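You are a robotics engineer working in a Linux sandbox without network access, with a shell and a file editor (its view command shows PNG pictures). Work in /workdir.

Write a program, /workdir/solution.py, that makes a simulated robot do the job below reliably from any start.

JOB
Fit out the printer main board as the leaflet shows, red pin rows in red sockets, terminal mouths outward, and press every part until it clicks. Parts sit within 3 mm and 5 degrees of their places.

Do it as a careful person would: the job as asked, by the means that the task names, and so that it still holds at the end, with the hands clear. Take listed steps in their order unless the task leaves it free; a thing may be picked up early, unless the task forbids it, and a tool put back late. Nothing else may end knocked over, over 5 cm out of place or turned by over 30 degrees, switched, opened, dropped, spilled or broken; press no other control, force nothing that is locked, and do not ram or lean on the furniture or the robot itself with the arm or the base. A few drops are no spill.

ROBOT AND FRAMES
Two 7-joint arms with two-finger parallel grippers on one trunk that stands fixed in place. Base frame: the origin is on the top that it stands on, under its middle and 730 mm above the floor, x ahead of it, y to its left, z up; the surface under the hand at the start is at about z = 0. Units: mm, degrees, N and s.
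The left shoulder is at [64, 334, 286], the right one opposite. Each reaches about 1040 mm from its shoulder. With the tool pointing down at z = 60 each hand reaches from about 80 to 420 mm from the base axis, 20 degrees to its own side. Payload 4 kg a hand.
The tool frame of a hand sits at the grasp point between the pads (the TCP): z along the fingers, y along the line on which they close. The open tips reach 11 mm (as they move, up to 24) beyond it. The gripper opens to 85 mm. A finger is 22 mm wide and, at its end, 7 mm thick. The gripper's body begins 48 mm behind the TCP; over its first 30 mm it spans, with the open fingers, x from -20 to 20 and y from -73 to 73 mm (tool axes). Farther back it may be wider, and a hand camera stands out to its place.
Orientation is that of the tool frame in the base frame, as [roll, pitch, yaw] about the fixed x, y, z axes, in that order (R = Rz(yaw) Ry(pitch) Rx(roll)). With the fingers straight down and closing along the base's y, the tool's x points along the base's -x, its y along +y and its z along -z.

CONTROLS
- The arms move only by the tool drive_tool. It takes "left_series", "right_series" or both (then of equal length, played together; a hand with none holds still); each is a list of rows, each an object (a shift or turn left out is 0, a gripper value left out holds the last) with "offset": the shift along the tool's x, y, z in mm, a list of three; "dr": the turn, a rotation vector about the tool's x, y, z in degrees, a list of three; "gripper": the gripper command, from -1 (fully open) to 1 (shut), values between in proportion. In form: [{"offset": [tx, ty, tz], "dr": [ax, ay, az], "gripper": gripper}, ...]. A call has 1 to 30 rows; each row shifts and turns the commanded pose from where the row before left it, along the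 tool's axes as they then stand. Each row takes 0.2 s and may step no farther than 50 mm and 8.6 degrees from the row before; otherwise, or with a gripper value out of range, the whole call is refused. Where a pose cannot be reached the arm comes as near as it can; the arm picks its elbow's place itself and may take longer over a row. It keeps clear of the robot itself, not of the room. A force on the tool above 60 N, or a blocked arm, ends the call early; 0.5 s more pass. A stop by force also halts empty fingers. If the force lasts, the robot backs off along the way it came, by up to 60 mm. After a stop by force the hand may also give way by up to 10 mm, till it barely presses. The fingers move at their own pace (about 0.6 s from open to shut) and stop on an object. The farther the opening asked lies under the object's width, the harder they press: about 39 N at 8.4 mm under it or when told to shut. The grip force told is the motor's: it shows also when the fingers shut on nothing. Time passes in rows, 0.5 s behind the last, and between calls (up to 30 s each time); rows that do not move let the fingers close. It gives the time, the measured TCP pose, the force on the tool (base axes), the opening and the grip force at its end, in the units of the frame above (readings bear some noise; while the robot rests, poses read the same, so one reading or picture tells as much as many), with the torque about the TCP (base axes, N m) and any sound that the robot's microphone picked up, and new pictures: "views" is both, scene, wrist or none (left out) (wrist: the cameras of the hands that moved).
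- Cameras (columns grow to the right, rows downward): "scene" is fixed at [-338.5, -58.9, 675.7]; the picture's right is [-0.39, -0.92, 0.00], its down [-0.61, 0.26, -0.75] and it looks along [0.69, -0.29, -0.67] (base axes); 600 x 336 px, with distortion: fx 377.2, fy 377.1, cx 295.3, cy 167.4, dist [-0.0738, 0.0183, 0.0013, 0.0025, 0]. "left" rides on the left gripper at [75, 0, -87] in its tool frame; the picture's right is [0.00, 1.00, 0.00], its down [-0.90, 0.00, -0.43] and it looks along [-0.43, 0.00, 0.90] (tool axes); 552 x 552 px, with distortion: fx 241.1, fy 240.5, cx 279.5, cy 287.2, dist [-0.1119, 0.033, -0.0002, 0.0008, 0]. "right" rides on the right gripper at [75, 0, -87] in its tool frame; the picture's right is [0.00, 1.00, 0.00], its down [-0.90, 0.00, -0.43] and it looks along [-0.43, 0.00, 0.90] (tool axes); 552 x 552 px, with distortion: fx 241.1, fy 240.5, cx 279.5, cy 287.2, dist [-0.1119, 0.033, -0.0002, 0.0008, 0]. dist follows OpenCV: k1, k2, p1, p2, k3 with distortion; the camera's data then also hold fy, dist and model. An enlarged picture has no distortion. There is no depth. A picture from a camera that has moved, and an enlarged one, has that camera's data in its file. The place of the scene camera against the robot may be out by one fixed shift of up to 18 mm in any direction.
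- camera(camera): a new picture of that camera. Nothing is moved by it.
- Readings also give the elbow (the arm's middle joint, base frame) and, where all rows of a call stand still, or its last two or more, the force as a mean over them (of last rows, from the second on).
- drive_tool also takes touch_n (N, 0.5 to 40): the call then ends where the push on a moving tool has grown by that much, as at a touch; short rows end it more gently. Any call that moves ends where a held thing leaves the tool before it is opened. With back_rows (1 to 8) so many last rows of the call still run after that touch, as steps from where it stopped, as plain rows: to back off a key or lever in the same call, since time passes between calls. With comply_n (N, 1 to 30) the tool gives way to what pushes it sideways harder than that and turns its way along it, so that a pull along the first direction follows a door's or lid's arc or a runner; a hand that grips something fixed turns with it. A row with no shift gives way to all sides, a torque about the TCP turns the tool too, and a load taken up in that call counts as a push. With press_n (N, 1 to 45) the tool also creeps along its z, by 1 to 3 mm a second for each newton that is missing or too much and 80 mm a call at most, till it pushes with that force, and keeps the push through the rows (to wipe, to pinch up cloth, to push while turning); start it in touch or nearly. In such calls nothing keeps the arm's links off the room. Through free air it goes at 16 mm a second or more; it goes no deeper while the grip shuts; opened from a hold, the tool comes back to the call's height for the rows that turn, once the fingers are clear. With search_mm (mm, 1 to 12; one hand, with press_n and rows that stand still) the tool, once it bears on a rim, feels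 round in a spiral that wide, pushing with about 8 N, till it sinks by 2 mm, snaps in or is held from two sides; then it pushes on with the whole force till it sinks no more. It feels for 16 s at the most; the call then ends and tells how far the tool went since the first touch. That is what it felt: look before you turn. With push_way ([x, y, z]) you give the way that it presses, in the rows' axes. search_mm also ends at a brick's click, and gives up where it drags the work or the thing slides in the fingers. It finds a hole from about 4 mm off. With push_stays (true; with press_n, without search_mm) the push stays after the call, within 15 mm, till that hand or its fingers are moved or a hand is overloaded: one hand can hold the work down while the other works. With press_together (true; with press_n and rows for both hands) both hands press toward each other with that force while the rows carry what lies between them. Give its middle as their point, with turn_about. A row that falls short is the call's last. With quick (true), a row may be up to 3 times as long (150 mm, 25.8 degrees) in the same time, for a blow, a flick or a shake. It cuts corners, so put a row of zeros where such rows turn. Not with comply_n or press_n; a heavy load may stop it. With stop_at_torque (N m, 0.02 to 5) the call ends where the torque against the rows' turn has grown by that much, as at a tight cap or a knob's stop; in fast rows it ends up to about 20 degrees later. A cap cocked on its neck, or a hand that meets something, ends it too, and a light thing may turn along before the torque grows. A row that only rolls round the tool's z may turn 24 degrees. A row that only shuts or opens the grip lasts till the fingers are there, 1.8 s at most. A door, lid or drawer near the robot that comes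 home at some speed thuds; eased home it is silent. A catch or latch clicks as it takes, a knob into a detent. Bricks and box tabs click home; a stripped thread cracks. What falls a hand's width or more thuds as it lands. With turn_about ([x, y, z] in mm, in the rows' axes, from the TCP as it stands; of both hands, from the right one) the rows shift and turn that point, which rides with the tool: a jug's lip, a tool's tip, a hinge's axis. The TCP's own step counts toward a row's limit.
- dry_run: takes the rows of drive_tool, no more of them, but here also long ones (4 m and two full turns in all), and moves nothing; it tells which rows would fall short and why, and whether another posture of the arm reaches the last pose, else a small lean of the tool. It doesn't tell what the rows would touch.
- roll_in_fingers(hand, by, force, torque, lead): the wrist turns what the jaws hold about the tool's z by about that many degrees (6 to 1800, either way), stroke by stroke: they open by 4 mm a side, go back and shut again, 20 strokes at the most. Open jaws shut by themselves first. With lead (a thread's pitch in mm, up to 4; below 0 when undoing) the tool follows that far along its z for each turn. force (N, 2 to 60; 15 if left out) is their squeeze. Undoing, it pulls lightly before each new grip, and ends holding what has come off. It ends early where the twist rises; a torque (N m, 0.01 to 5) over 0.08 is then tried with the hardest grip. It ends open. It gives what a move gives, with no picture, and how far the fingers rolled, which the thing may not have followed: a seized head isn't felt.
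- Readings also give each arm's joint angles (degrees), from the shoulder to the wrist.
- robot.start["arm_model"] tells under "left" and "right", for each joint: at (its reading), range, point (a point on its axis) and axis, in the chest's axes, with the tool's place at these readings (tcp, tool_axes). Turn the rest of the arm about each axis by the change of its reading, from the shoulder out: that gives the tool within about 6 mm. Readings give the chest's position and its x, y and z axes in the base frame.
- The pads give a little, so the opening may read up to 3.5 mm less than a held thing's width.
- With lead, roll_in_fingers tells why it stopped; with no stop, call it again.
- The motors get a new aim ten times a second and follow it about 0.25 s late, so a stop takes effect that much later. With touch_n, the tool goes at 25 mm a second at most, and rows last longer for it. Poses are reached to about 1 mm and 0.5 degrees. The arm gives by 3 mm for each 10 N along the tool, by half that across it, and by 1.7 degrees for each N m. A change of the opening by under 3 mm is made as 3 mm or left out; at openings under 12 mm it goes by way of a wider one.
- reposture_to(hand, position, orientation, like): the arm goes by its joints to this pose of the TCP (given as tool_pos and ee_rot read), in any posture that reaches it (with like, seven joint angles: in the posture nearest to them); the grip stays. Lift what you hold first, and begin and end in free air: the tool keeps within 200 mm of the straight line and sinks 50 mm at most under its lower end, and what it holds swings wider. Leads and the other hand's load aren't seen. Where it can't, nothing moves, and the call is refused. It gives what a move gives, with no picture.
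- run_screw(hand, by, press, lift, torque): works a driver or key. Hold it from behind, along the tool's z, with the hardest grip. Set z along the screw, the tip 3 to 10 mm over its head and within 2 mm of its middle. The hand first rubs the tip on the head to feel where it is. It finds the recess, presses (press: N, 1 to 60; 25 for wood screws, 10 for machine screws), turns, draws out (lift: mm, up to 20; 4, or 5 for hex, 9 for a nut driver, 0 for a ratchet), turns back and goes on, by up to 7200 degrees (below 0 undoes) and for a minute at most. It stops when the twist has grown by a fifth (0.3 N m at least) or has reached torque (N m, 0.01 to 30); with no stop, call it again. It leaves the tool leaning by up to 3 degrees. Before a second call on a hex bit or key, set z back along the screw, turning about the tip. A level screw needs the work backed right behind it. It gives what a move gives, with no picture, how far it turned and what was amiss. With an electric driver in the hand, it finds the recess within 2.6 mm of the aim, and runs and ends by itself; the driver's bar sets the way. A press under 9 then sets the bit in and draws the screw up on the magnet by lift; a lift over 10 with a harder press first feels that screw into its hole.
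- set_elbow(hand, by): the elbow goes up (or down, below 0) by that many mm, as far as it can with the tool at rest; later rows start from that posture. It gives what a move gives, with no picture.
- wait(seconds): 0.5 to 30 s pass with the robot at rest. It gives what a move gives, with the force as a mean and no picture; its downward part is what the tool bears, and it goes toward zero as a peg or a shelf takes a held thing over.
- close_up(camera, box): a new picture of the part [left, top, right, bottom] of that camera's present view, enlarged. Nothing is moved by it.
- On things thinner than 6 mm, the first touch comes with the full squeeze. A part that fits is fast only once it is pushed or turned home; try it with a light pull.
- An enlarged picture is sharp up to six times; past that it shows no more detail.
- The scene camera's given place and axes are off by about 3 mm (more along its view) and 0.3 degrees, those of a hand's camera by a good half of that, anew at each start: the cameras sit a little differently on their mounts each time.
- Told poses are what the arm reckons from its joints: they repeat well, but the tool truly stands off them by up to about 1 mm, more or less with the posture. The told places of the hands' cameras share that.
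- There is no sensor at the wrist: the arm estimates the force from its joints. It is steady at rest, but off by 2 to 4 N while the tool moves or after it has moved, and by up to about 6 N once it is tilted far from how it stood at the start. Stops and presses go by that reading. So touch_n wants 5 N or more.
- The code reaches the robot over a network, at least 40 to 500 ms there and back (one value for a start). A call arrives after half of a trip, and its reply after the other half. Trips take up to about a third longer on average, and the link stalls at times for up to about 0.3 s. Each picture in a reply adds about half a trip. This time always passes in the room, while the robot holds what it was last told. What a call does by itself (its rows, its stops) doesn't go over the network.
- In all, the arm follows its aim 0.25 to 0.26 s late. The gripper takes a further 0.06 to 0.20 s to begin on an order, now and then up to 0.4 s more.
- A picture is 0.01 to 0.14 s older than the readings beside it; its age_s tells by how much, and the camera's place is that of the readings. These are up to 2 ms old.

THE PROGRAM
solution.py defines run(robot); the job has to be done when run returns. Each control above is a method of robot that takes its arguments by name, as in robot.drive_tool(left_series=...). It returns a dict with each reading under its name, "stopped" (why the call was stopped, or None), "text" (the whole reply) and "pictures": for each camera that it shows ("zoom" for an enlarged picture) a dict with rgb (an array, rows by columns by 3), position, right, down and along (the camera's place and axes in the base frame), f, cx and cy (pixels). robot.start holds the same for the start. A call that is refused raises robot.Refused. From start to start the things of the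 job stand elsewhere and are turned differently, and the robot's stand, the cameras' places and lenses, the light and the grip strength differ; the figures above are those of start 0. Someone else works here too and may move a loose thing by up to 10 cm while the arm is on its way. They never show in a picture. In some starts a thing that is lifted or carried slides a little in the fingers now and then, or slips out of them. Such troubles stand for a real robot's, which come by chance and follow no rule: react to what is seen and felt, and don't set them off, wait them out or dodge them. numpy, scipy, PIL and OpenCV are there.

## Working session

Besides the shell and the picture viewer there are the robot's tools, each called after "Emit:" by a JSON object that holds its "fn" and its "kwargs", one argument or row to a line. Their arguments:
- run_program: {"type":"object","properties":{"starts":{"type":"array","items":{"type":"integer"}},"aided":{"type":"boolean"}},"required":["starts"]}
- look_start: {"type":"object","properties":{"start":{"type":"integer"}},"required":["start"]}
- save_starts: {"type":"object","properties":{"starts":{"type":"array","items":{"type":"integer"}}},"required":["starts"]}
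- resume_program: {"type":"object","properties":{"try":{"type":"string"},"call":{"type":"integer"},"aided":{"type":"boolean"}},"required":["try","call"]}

Start 0 reads:
t: 0.0
left_tool_pos: [453.9, -75.7, 359.2]
left_ee_rot: [180.0, 0.0, -179.9]
left_contact_force: [0.0, 0.0, 0.0]
left_torque: [0.0, 0.0, 0.0]
left_finger_gap: 85.2
left_finger_force: 0.0
left_joint angles: [45.9, 37.3, 0.5, 44.0, -0.3, 98.8, 134.4]
left_elbow: [241.1, 151.1, 621.0]
right_tool_pos: [377.7, -573.0, 350.6]
right_ee_rot: [-179.9, 0.1, -180.0]
right_contact_force: [0.0, 0.0, 0.0]
right_torque: [0.0, 0.0, 0.0]
right_finger_gap: 85.2
right_finger_force: 0.0
right_joint angles: [-21.0, 12.0, 21.2, 85.4, -4.3, 83.3, -137.8]
right_elbow: [142.1, -367.9, 697.1]
chest position: [-0.1, 0.2, 285.8]
chest axes: [[1.0, 0.0, 0.0], [0.0, 1.0, 0.0], [0.0, 0.0, 1.0]]
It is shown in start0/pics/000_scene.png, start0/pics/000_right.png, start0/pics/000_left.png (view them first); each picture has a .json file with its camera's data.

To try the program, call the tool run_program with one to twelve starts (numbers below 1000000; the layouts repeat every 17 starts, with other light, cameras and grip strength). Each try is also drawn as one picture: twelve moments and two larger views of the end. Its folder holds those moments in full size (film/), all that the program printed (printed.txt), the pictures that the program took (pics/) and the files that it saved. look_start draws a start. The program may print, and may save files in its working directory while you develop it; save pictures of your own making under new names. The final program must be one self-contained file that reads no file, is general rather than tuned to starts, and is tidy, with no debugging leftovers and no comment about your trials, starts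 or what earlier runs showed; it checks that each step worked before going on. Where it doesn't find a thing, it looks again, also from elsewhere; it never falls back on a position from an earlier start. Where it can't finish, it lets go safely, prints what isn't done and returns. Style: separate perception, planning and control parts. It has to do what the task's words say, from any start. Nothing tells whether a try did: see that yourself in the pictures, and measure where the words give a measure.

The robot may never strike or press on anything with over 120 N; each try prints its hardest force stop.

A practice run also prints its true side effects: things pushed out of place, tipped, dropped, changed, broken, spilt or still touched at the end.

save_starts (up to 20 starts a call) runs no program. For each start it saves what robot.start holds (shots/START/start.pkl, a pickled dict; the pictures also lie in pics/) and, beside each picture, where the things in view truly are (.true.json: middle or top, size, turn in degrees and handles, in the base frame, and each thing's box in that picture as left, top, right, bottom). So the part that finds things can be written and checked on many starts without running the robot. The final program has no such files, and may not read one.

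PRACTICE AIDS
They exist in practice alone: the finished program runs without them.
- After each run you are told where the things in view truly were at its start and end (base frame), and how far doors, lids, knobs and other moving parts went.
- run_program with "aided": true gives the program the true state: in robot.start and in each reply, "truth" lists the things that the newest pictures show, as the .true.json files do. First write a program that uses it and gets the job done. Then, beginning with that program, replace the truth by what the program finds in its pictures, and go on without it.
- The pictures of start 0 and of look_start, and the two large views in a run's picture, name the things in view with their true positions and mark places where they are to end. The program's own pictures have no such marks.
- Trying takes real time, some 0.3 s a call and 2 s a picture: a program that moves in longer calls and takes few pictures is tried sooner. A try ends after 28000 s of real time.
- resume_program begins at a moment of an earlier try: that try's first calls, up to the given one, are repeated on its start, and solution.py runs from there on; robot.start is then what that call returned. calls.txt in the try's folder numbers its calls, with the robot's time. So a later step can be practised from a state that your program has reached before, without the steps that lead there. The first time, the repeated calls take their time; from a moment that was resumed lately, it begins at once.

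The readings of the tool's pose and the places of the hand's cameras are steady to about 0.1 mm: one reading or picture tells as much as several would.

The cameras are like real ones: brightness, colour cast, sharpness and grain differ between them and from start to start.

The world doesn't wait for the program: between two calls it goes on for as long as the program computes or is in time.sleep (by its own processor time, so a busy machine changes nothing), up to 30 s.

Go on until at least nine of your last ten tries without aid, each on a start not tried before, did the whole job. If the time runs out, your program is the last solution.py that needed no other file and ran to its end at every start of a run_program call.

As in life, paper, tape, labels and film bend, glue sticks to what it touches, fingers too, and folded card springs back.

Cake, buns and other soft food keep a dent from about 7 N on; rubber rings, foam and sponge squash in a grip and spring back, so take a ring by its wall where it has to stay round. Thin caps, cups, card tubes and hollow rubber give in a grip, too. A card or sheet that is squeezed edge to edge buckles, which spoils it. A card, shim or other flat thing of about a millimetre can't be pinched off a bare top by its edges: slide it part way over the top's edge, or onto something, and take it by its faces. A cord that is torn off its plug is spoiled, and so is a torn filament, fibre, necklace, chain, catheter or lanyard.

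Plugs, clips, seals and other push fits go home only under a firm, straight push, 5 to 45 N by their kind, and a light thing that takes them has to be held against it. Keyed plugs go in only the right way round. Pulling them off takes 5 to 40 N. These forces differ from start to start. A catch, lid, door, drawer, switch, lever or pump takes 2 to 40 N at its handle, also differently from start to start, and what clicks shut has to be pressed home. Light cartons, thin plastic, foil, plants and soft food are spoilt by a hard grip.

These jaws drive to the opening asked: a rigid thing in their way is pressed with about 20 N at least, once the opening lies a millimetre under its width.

```bash
cd /workdir; ls -laR . | head -50; for f in start0/pics/*.json; do echo $f; cat $f; echo; done; nproc; free -g; python3 -c "import cv2, numpy, scipy; print(cv2.__version__, numpy.__version__, scipy.__version__)"
```

```text
.:
total 16
drwxr-xr-x  4 agent agent 4096 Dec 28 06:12 .
drwxr-xr-x 22 root  root  4096 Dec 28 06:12 ..
drwxr-xr-x  2 agent agent 4096 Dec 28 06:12 pics
drwxr-xr-x  3 agent agent 4096 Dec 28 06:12 start0

./pics:
total 8
drwxr-xr-x 2 agent agent 4096 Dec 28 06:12 .
drwxr-xr-x 4 agent agent 4096 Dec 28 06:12 ..

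./start0:
total 12
drwxr-xr-x 3 agent agent 4096 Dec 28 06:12 .
drwxr-xr-x 4 agent agent 4096 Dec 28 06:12 ..
drwxr-xr-x 2 agent agent 4096 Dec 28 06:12 pics

./start0/pics:
total 1300
drwxr-xr-x 2 agent agent   4096 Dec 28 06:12 .
drwxr-xr-x 3 agent agent   4096 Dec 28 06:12 ..
-rw-r--r-- 1 agent agent    270 Jan  1  1970 000_left.json
-rw-r--r-- 1 agent agent 492629 Jan  1  1970 000_left.png
-rw-r--r-- 1 agent agent    273 Jan  1  1970 000_right.json
-rw-r--r-- 1 agent agent 464761 Jan  1  1970 000_right.png
-rw-r--r-- 1 agent agent    274 Jan  1  1970 000_scene.json
-rw-r--r-- 1 agent agent 347014 Jan  1  1970 000_scene.png
start0/pics/000_left.json
{"position": [378.1, -75.2, 446.7], "right": [0.0006, 1.0, 0.0012], "down": [0.9029, -0.0011, 0.4298], "along": [0.4298, 0.0008, -0.9029], "f": 241.1, "cx": 279.5, "cy": 287.2, "fy": 240.5, "dist": [-0.1119, 0.033, -0.0002, 0.0008, 0], "model": "radial", "age_s": 0.118}
start0/pics/000_right.json
{"position": [302.7, -572.4, 438.4], "right": [0.0016, 1.0, -0.0006], "down": [0.9027, -0.0012, 0.4302], "along": [0.4302, -0.0013, -0.9027], "f": 241.1, "cx": 279.5, "cy": 287.2, "fy": 240.5, "dist": [-0.1119, 0.033, -0.0002, 0.0008, 0], "model": "radial", "age_s": 0.134}
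start0/pics/000_scene.json
{"position": [-338.5, -58.9, 675.7], "right": [-0.3858, -0.9226, 0.0], "down": [-0.6139, 0.2567, -0.7465], "along": [0.6887, -0.288, -0.6654], "f": 377.2, "cx": 295.3, "cy": 167.4, "fy": 377.1, "dist": [-0.0738, 0.0183, 0.0013, 0.0025, 0], "model": "radial", "age_s": 0.123}
2
               total        used        free      shared  buff/cache   available
Mem:               3           0           3           0           0           3
Swap:              0           0           0
4.12.0 2.3.5 1.16.1
```

View /workdir/start0/pics/000_scene.png

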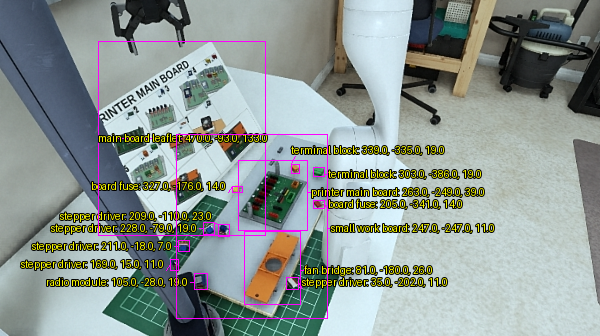

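View /workdir/start0/pics/000_right.png

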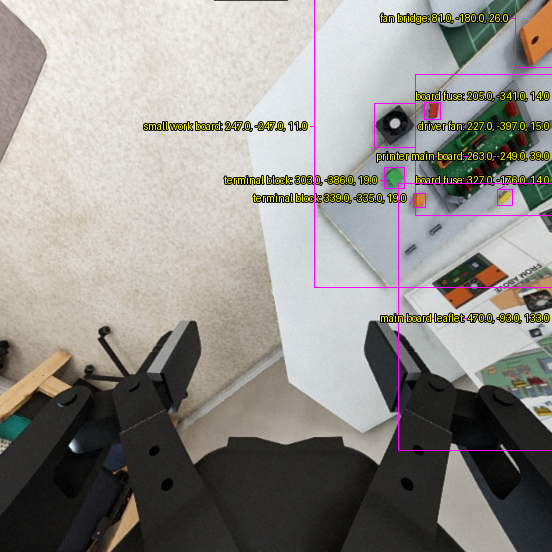

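View /workdir/start0/pics/000_left.png

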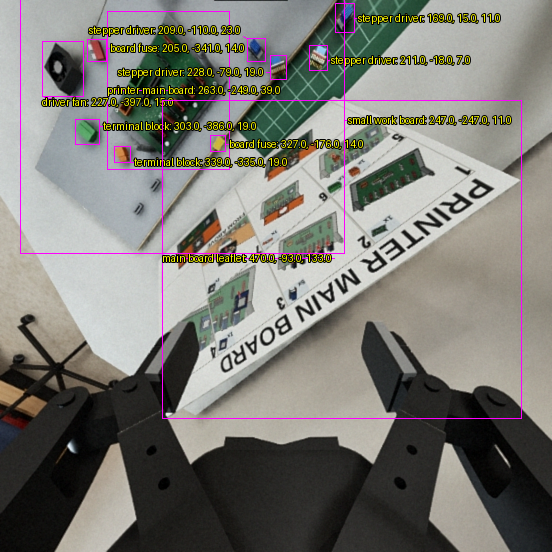

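Emit:
{"fn": "save_starts", "kwargs": {
  "starts": [0,1,2,3,4,5,6,7,8,9,10,11,12,13,14,15,16]
}}

```text
shots/0: start.pkl, pics/000_scene.true.json, pics/000_right.true.json, pics/000_left.true.json
shots/1: start.pkl, pics/000_scene.true.json, pics/000_right.true.json, pics/000_left.true.json
shots/2: start.pkl, pics/000_scene.true.json, pics/000_right.true.json, pics/000_left.true.json
shots/3: start.pkl, pics/000_scene.true.json, pics/000_right.true.json, pics/000_left.true.json
shots/4: start.pkl, pics/000_scene.true.json, pics/000_right.true.json, pics/000_left.true.json
shots/5: start.pkl, pics/000_scene.true.json, pics/000_right.true.json, pics/000_left.true.json
shots/6: start.pkl, pics/000_scene.true.json, pics/000_right.true.json, pics/000_left.true.json
shots/7: start.pkl, pics/000_scene.true.json, pics/000_right.true.json, pics/000_left.true.json
shots/8: start.pkl, pics/000_scene.true.json, pics/000_right.true.json, pics/000_left.true.json
shots/9: start.pkl, pics/000_scene.true.json, pics/000_right.true.json, pics/000_left.true.json
shots/10: start.pkl, pics/000_scene.true.json, pics/000_right.true.json, pics/000_left.true.json
shots/11: start.pkl, pics/000_scene.true.json, pics/000_right.true.json, pics/000_left.true.json
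shots/12: start.pkl, pics/000_scene.true.json, pics/000_right.true.json, pics/000_left.true.json
shots/13: start.pkl, pics/000_scene.true.json, pics/000_right.true.json, pics/000_left.true.json
shots/14: start.pkl, pics/000_scene.true.json, pics/000_right.true.json, pics/000_left.true.json
shots/15: start.pkl, pics/000_scene.true.json, pics/000_right.true.json, pics/000_left.true.json
shots/16: start.pkl, pics/000_scene.true.json, pics/000_right.true.json, pics/000_left.true.json
```

Emit:
{"fn": "look_start", "kwargs": {
  "start": 1
}}

```text
t: 0.0
left_tool_pos: [372.1, -54.3, 271.2]
left_ee_rot: [180.0, 0.0, 180.0]
left_contact_force: [0.0, 0.0, 0.0]
left_torque: [0.0, 0.0, 0.0]
left_finger_gap: 85.3
left_finger_force: 0.0
left_joint angles: [50.9, 27.1, 0.1, 77.6, -0.1, 75.3, 129.3]
left_elbow: [185.0, 185.1, 661.0]
right_tool_pos: [507.0, -545.2, 268.6]
right_ee_rot: [-180.0, 0.0, 180.0]
right_contact_force: [0.0, 0.0, 0.0]
right_torque: [0.0, 0.0, 0.0]
right_finger_gap: 85.3
right_finger_force: 0.0
right_joint angles: [0.4, 31.1, 44.4, 79.2, -21.7, 78.3, -135.9]
right_elbow: [281.1, -335.9, 644.0]
chest position: [0.1, 0.0, 285.9]
chest axes: [[1.0, 0.0002, 0.0], [-0.0002, 1.0, 0.0], [0.0, 0.0, 1.0]]
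pictures: runs/002_start1/pics/000_scene.png, runs/002_start1/pics/000_right.png, runs/002_start1/pics/000_left.png
```

```bash
cd /workdir; ls -R shots/0 runs; cat shots/0/pics/000_scene.true.json; echo; cat shots/0/pics/000_right.true.json; python3 -c "
import pickle
d=pickle.load(open('shots/0/start.pkl','rb'))
for k,v in d.items():
    if k=='pictures':
        for c,p in v.items(): print(c,{a:(b if a!='rgb' else b.shape) for a,b in p.items()})
    else: print(k,repr(v))
"
```

```text
runs:
002_start1

runs/002_start1:
pics

runs/002_start1/pics:
000_left.json
000_left.png
000_right.json
000_right.png
000_scene.json
000_scene.png

shots/0:
pics
start.pkl

shots/0/pics:
000_left.json
000_left.png
000_left.true.json
000_right.json
000_right.png
000_right.true.json
000_scene.json
000_scene.png
000_scene.true.json
{"time_s": 0.0, "things": [{"name": "printer main board", "centre": [263.0, -249.0, 39.0], "size": [164.0, 108.0, 53.0], "yaw": -45.0, "tilt": 0, "foot_top_z": [12.0, 65.0], "box": [238, 160, 307, 230]}, {"name": "stepper driver", "centre": [228.0, -79.0, 19.0], "size": [15.0, 20.0, 22.0], "yaw": -162.0, "tilt": 104, "foot_top_z": [9.0, 29.0], "box": [203, 222, 214, 234]}, {"name": "stepper driver", "centre": [211.0, -18.0, 7.0], "size": [15.0, 20.0, 22.0], "yaw": -24.0, "tilt": 104, "foot_top_z": [-3.0, 17.0], "box": [178, 240, 189, 251]}, {"name": "stepper driver", "centre": [209.0, -110.0, 23.0], "size": [15.0, 20.0, 22.0], "yaw": -45.0, "tilt": 0, "foot_top_z": [12.0, 34.0], "box": [218, 224, 229, 236]}, {"name": "stepper driver", "centre": [35.0, -202.0, 11.0], "size": [15.0, 20.0, 22.0], "yaw": 105.0, "tilt": 180, "foot_top_z": [0.0, 22.0], "box": [286, 277, 298, 289]}, {"name": "stepper driver", "centre": [169.0, 15.0, 11.0], "size": [15.0, 20.0, 22.0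], "yaw": 43.0, "tilt": 0, "foot_top_z": [0.0, 22.0], "box": [170, 259, 178, 270]}, {"name": "radio module", "centre": [105.0, -28.0, 19.0], "size": [26.0, 34.0, 13.0], "yaw": -9.0, "tilt": 0, "foot_top_z": [12.0, 25.0], "box": [194, 273, 207, 289]}, {"name": "board fuse", "centre": [205.0, -341.0, 14.0], "size": [19.0, 6.0, 19.0], "yaw": -173.0, "tilt": 87, "foot_top_z": [11.0, 18.0], "box": [313, 200, 324, 208]}, {"name": "board fuse", "centre": [327.0, -176.0, 14.0], "size": [19.0, 6.0, 19.0], "yaw": 143.0, "tilt": 90, "foot_top_z": [11.0, 17.0], "box": [232, 186, 242, 192]}, {"name": "terminal block", "centre": [303.0, -386.0, 19.0], "size": [24.0, 13.0, 21.0], "yaw": 43.0, "tilt": 90, "foot_top_z": [12.0, 25.0], "box": [313, 167, 324, 176]}, {"name": "terminal block", "centre": [339.0, -335.0, 19.0], "size": [14.0, 13.0, 21.0], "yaw": -79.0, "tilt": 90, "foot_top_z": [12.0, 25.0], "box": [291, 164, 299, 173]}, {"name": "fan bridge", "centre": [81.0, -180.0, 26.0], "size": [164.0, 48.0, 9.0], "yaw": -45.0, "tilt": 0, "foot_top_z": [21.0, 30.0], "box": [244, 231, 300, 304]}, {"name": "driver fan", "centre": [227.0, -397.0, 15.0], "size": [40.0, 40.0, 14.0], "yaw": -52.0, "tilt": 24, "foot_top_z": [0.0, 31.0]}, {"name": "main board leaflet", "centre": [470.0, -93.0, 133.0], "size": [420.0, 193.0, 265.0], "yaw": -50.0, "tilt": 0, "foot_top_z": [0.0, 265.0], "box": [98, 41, 265, 235]}, {"name": "small work board", "centre": [247.0, -247.0, 11.0], "size": [520.0, 220.0, 21.0], "yaw": -45.0, "tilt": 0, "foot_top_z": [0.0, 21.0], "box": [176, 134, 327, 318]}]}
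{"time_s": 0.0, "things": [{"name": "printer main board", "centre": [263.0, -249.0, 39.0], "size": [164.0, 108.0, 53.0], "yaw": -45.0, "tilt": 0, "foot_top_z": [12.0, 65.0], "box": [415, 74, 576, 215]}, {"name": "stepper driver", "centre": [228.0, -79.0, 19.0], "size": [15.0, 20.0, 22.0], "yaw": -162.0, "tilt": 104, "foot_top_z": [9.0, 29.0]}, {"name": "stepper driver", "centre": [211.0, -18.0, 7.0], "size": [15.0, 20.0, 22.0], "yaw": -24.0, "tilt": 104, "foot_top_z": [-3.0, 17.0]}, {"name": "stepper driver", "centre": [209.0, -110.0, 23.0], "size": [15.0, 20.0, 22.0], "yaw": -45.0, "tilt": 0, "foot_top_z": [12.0, 34.0]}, {"name": "stepper driver", "centre": [35.0, -202.0, 11.0], "size": [15.0, 20.0, 22.0], "yaw": 105.0, "tilt": 180, "foot_top_z": [0.0, 22.0]}, {"name": "stepper driver", "centre": [169.0, 15.0, 11.0], "size": [15.0, 20.0, 22.0], "yaw": 43.0, "tilt": 0, "foot_top_z": [0.0, 22.0]}, {"name": "radio module", "centre": [105.0, -28.0, 19.0], "size": [26.0, 34.0, 13.0], "yaw": -9.0, "tilt": 0, "foot_top_z": [12.0, 25.0]}, {"name": "board fuse", "centre": [205.0, -341.0, 14.0], "size": [19.0, 6.0, 19.0], "yaw": -173.0, "tilt": 87, "foot_top_z": [11.0, 18.0], "box": [424, 102, 440, 119]}, {"name": "board fuse", "centre": [327.0, -176.0, 14.0], "size": [19.0, 6.0, 19.0], "yaw": 143.0, "tilt": 90, "foot_top_z": [11.0, 17.0], "box": [497, 189, 512, 205]}, {"name": "terminal block", "centre": [303.0, -386.0, 19.0], "size": [24.0, 13.0, 21.0], "yaw": 43.0, "tilt": 90, "foot_top_z": [12.0, 25.0], "box": [384, 167, 404, 188]}, {"name": "terminal block", "centre": [339.0, -335.0, 19.0], "size": [14.0, 13.0, 21.0], "yaw": -79.0, "tilt": 90, "foot_top_z": [12.0, 25.0], "box": [413, 193, 425, 207]}, {"name": "fan bridge", "centre": [81.0, -180.0, 26.0], "size": [164.0, 48.0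, 9.0], "yaw": -45.0, "tilt": 0, "foot_top_z": [21.0, 30.0], "box": [515, -34, 602, 67]}, {"name": "driver fan", "centre": [227.0, -397.0, 15.0], "size": [40.0, 40.0, 14.0], "yaw": -52.0, "tilt": 24, "foot_top_z": [0.0, 31.0], "box": [374, 103, 415, 147]}, {"name": "main board leaflet", "centre": [470.0, -93.0, 133.0], "size": [420.0, 193.0, 265.0], "yaw": -50.0, "tilt": 0, "foot_top_z": [0.0, 265.0], "box": [398, 183, 572, 450]}, {"name": "small work board", "centre": [247.0, -247.0, 11.0], "size": [520.0, 220.0, 21.0], "yaw": -45.0, "tilt": 0, "foot_top_z": [0.0, 21.0], "box": [314, -34, 602, 287]}]}stopped None
text 't: 0.0\nleft_tool_pos: [453.9, -75.7, 359.2]\nleft_ee_rot: [180.0, 0.0, -179.9]\nleft_contact_force: [0.0, 0.0, 0.0]\nleft_torque: [0.0, 0.0, 0.0]\nleft_finger_gap: 85.2\nleft_finger_force: 0.0\nleft_joint angles: [45.9, 37.3, 0.5, 44.0, -0.3, 98.8, 134.4]\nleft_elbow: [241.1, 151.1, 621.0]\nright_tool_pos: [377.7, -573.0, 350.6]\nright_ee_rot: [-179.9, 0.1, -180.0]\nright_contact_force: [0.0, 0.0, 0.0]\nright_torque: [0.0, 0.0, 0.0]\nright_finger_gap: 85.2\nright_finger_force: 0.0\nright_joint angles: [-21.0, 12.0, 21.2, 85.4, -4.3, 83.3, -137.8]\nright_elbow: [142.1, -367.9, 697.1]\nchest position: [-0.1, 0.2, 285.8]\nchest axes: [[1.0, 0.0, 0.0], [0.0, 1.0, 0.0], [0.0, 0.0, 1.0]]'
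t 0.0
left_tool_pos [453.9, -75.7, 359.2]
left_ee_rot [180.0, 0.0, -179.9]
left_contact_force [0.0, 0.0, 0.0]
left_torque [0.0, 0.0, 0.0]
left_finger_gap 85.2
left_finger_force 0.0
left_joint angles [45.9, 37.3, 0.5, 44.0, -0.3, 98.8, 134.4]
left_elbow [241.1, 151.1, 621.0]
right_tool_pos [377.7, -573.0, 350.6]
right_ee_rot [-179.9, 0.1, -180.0]
right_contact_force [0.0, 0.0, 0.0]
right_torque [0.0, 0.0, 0.0]
right_finger_gap 85.2
right_finger_force 0.0
right_joint angles [-21.0, 12.0, 21.2, 85.4, -4.3, 83.3, -137.8]
right_elbow [142.1, -367.9, 697.1]
chest position [-0.1, 0.2, 285.8]
chest axes [[1.0, 0.0, 0.0], [0.0, 1.0, 0.0], [0.0, 0.0, 1.0]]
scene {'position': array([-338.5,  -58.9,  675.7]), 'right': array([-0.3858, -0.9226,  0.    ]), 'down': array([-0.6139,  0.2567, -0.7465]), 'along': array([ 0.6887, -0.288 , -0.6654]), 'f': 377.2, 'cx': 295.3, 'cy': 167.4, 'fy': 377.1, 'dist': array([-0.0738,  0.0183,  0.0013,  0.0025,  0.    ]), 'model': 'radial', 'age_s': 0.123, 'rgb': (336, 600, 3)}
right {'position': array([ 302.7, -572.4,  438.4]), 'right': array([ 1.6e-03,  1.0e+00, -6.0e-04]), 'down': array([ 0.9027, -0.0012,  0.4302]), 'along': array([ 0.4302, -0.0013, -0.9027]), 'f': 241.1, 'cx': 279.5, 'cy': 287.2, 'fy': 240.5, 'dist': array([-0.1119,  0.033 , -0.0002,  0.0008,  0.    ]), 'model': 'radial', 'age_s': 0.134, 'rgb': (552, 552, 3)}
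left {'position': array([378.1, -75.2, 446.7]), 'right': array([6.0e-04, 1.0e+00, 1.2e-03]), 'down': array([ 0.9029, -0.0011,  0.4298]), 'along': array([ 4.298e-01,  8.000e-04, -9.029e-01]), 'f': 241.1, 'cx': 279.5, 'cy': 287.2, 'fy': 240.5, 'dist': array([-0.1119,  0.033 , -0.0002,  0.0008,  0.    ]), 'model': 'radial', 'age_s': 0.118, 'rgb': (552, 552, 3)}
arm_model {'left': {'at': [45.92, 37.25, 0.51, 43.96, -0.28, 98.78, 134.38], 'range': [[-175.0, 175.0], [-126.0, 126.0], [-175.0, 175.0], [2.0, 145.0], [-175.0, 175.0], [-117.0, 117.0], [-175.0, 175.0]], 'point': [[60.0, 330.0, -128.3], [63.9, 333.7, 0.0], [157.0, 246.7, 167.5], [241.1, 150.8, 334.9], [380.7, -0.8, 366.7], [453.9, -75.7, 382.9], [453.9, -75.8, 215.5]], 'axis': [[0.0, 0.0, -1.0], [0.7184, 0.6957, 0.0], [0.4211, -0.4348, 0.796], [0.7134, 0.7007, 0.0054], [0.6919, -0.7056, 0.1528], [0.714, 0.7002, 0.0005], [0.0005, 0.0002, -1.0]], 'slides': [False, False, False, False, False, False, False], 'tcp': [453.9, -75.7, 73.4], 'tool_axes': [[-1.0, -0.0012, -0.0005], [-0.0012, 1.0, 0.0002], [0.0005, 0.0002, -1.0]]}, 'right': {'at': [-20.95, 12.03, 21.22, 85.39, -4.33, 83.29, -137.75], 'range': [[-175.0, 175.0], [-126.0, 126.0], [-175.0, 175.0], [2.0, 145.0], [-175.0, 175.0], [-117.0, 117.0], [-175.0, 175.0]], 'point': [[60.0, -330.0, -128.3], [58.1, -335.0, 0.0], [96.7, -356.6, 205.8], [141.9, -367.6, 411.1], [299.4, -502.0, 386.6], [377.4, -572.7, 374.5], [377.7, -572.8, 207.0]], 'axis': [[0.0, 0.0, 1.0], [0.3576, 0.9339, 0.0], [-0.1946, 0.0745, -0.9781], [0.6639, 0.744, -0.0754], [-0.7353, 0.6679, 0.115], [0.6723, 0.7403, -0.0005], [-0.001, 0.0016, 1.0]], 'slides': [False, False, False, False, False, False, False], 'tcp': [377.9, -573.0, 65.0], 'tool_axes': [[-1.0, -0.0001, -0.001], [-0.0001, 1.0, -0.0016], [0.001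, -0.0016, -1.0]]}}
```

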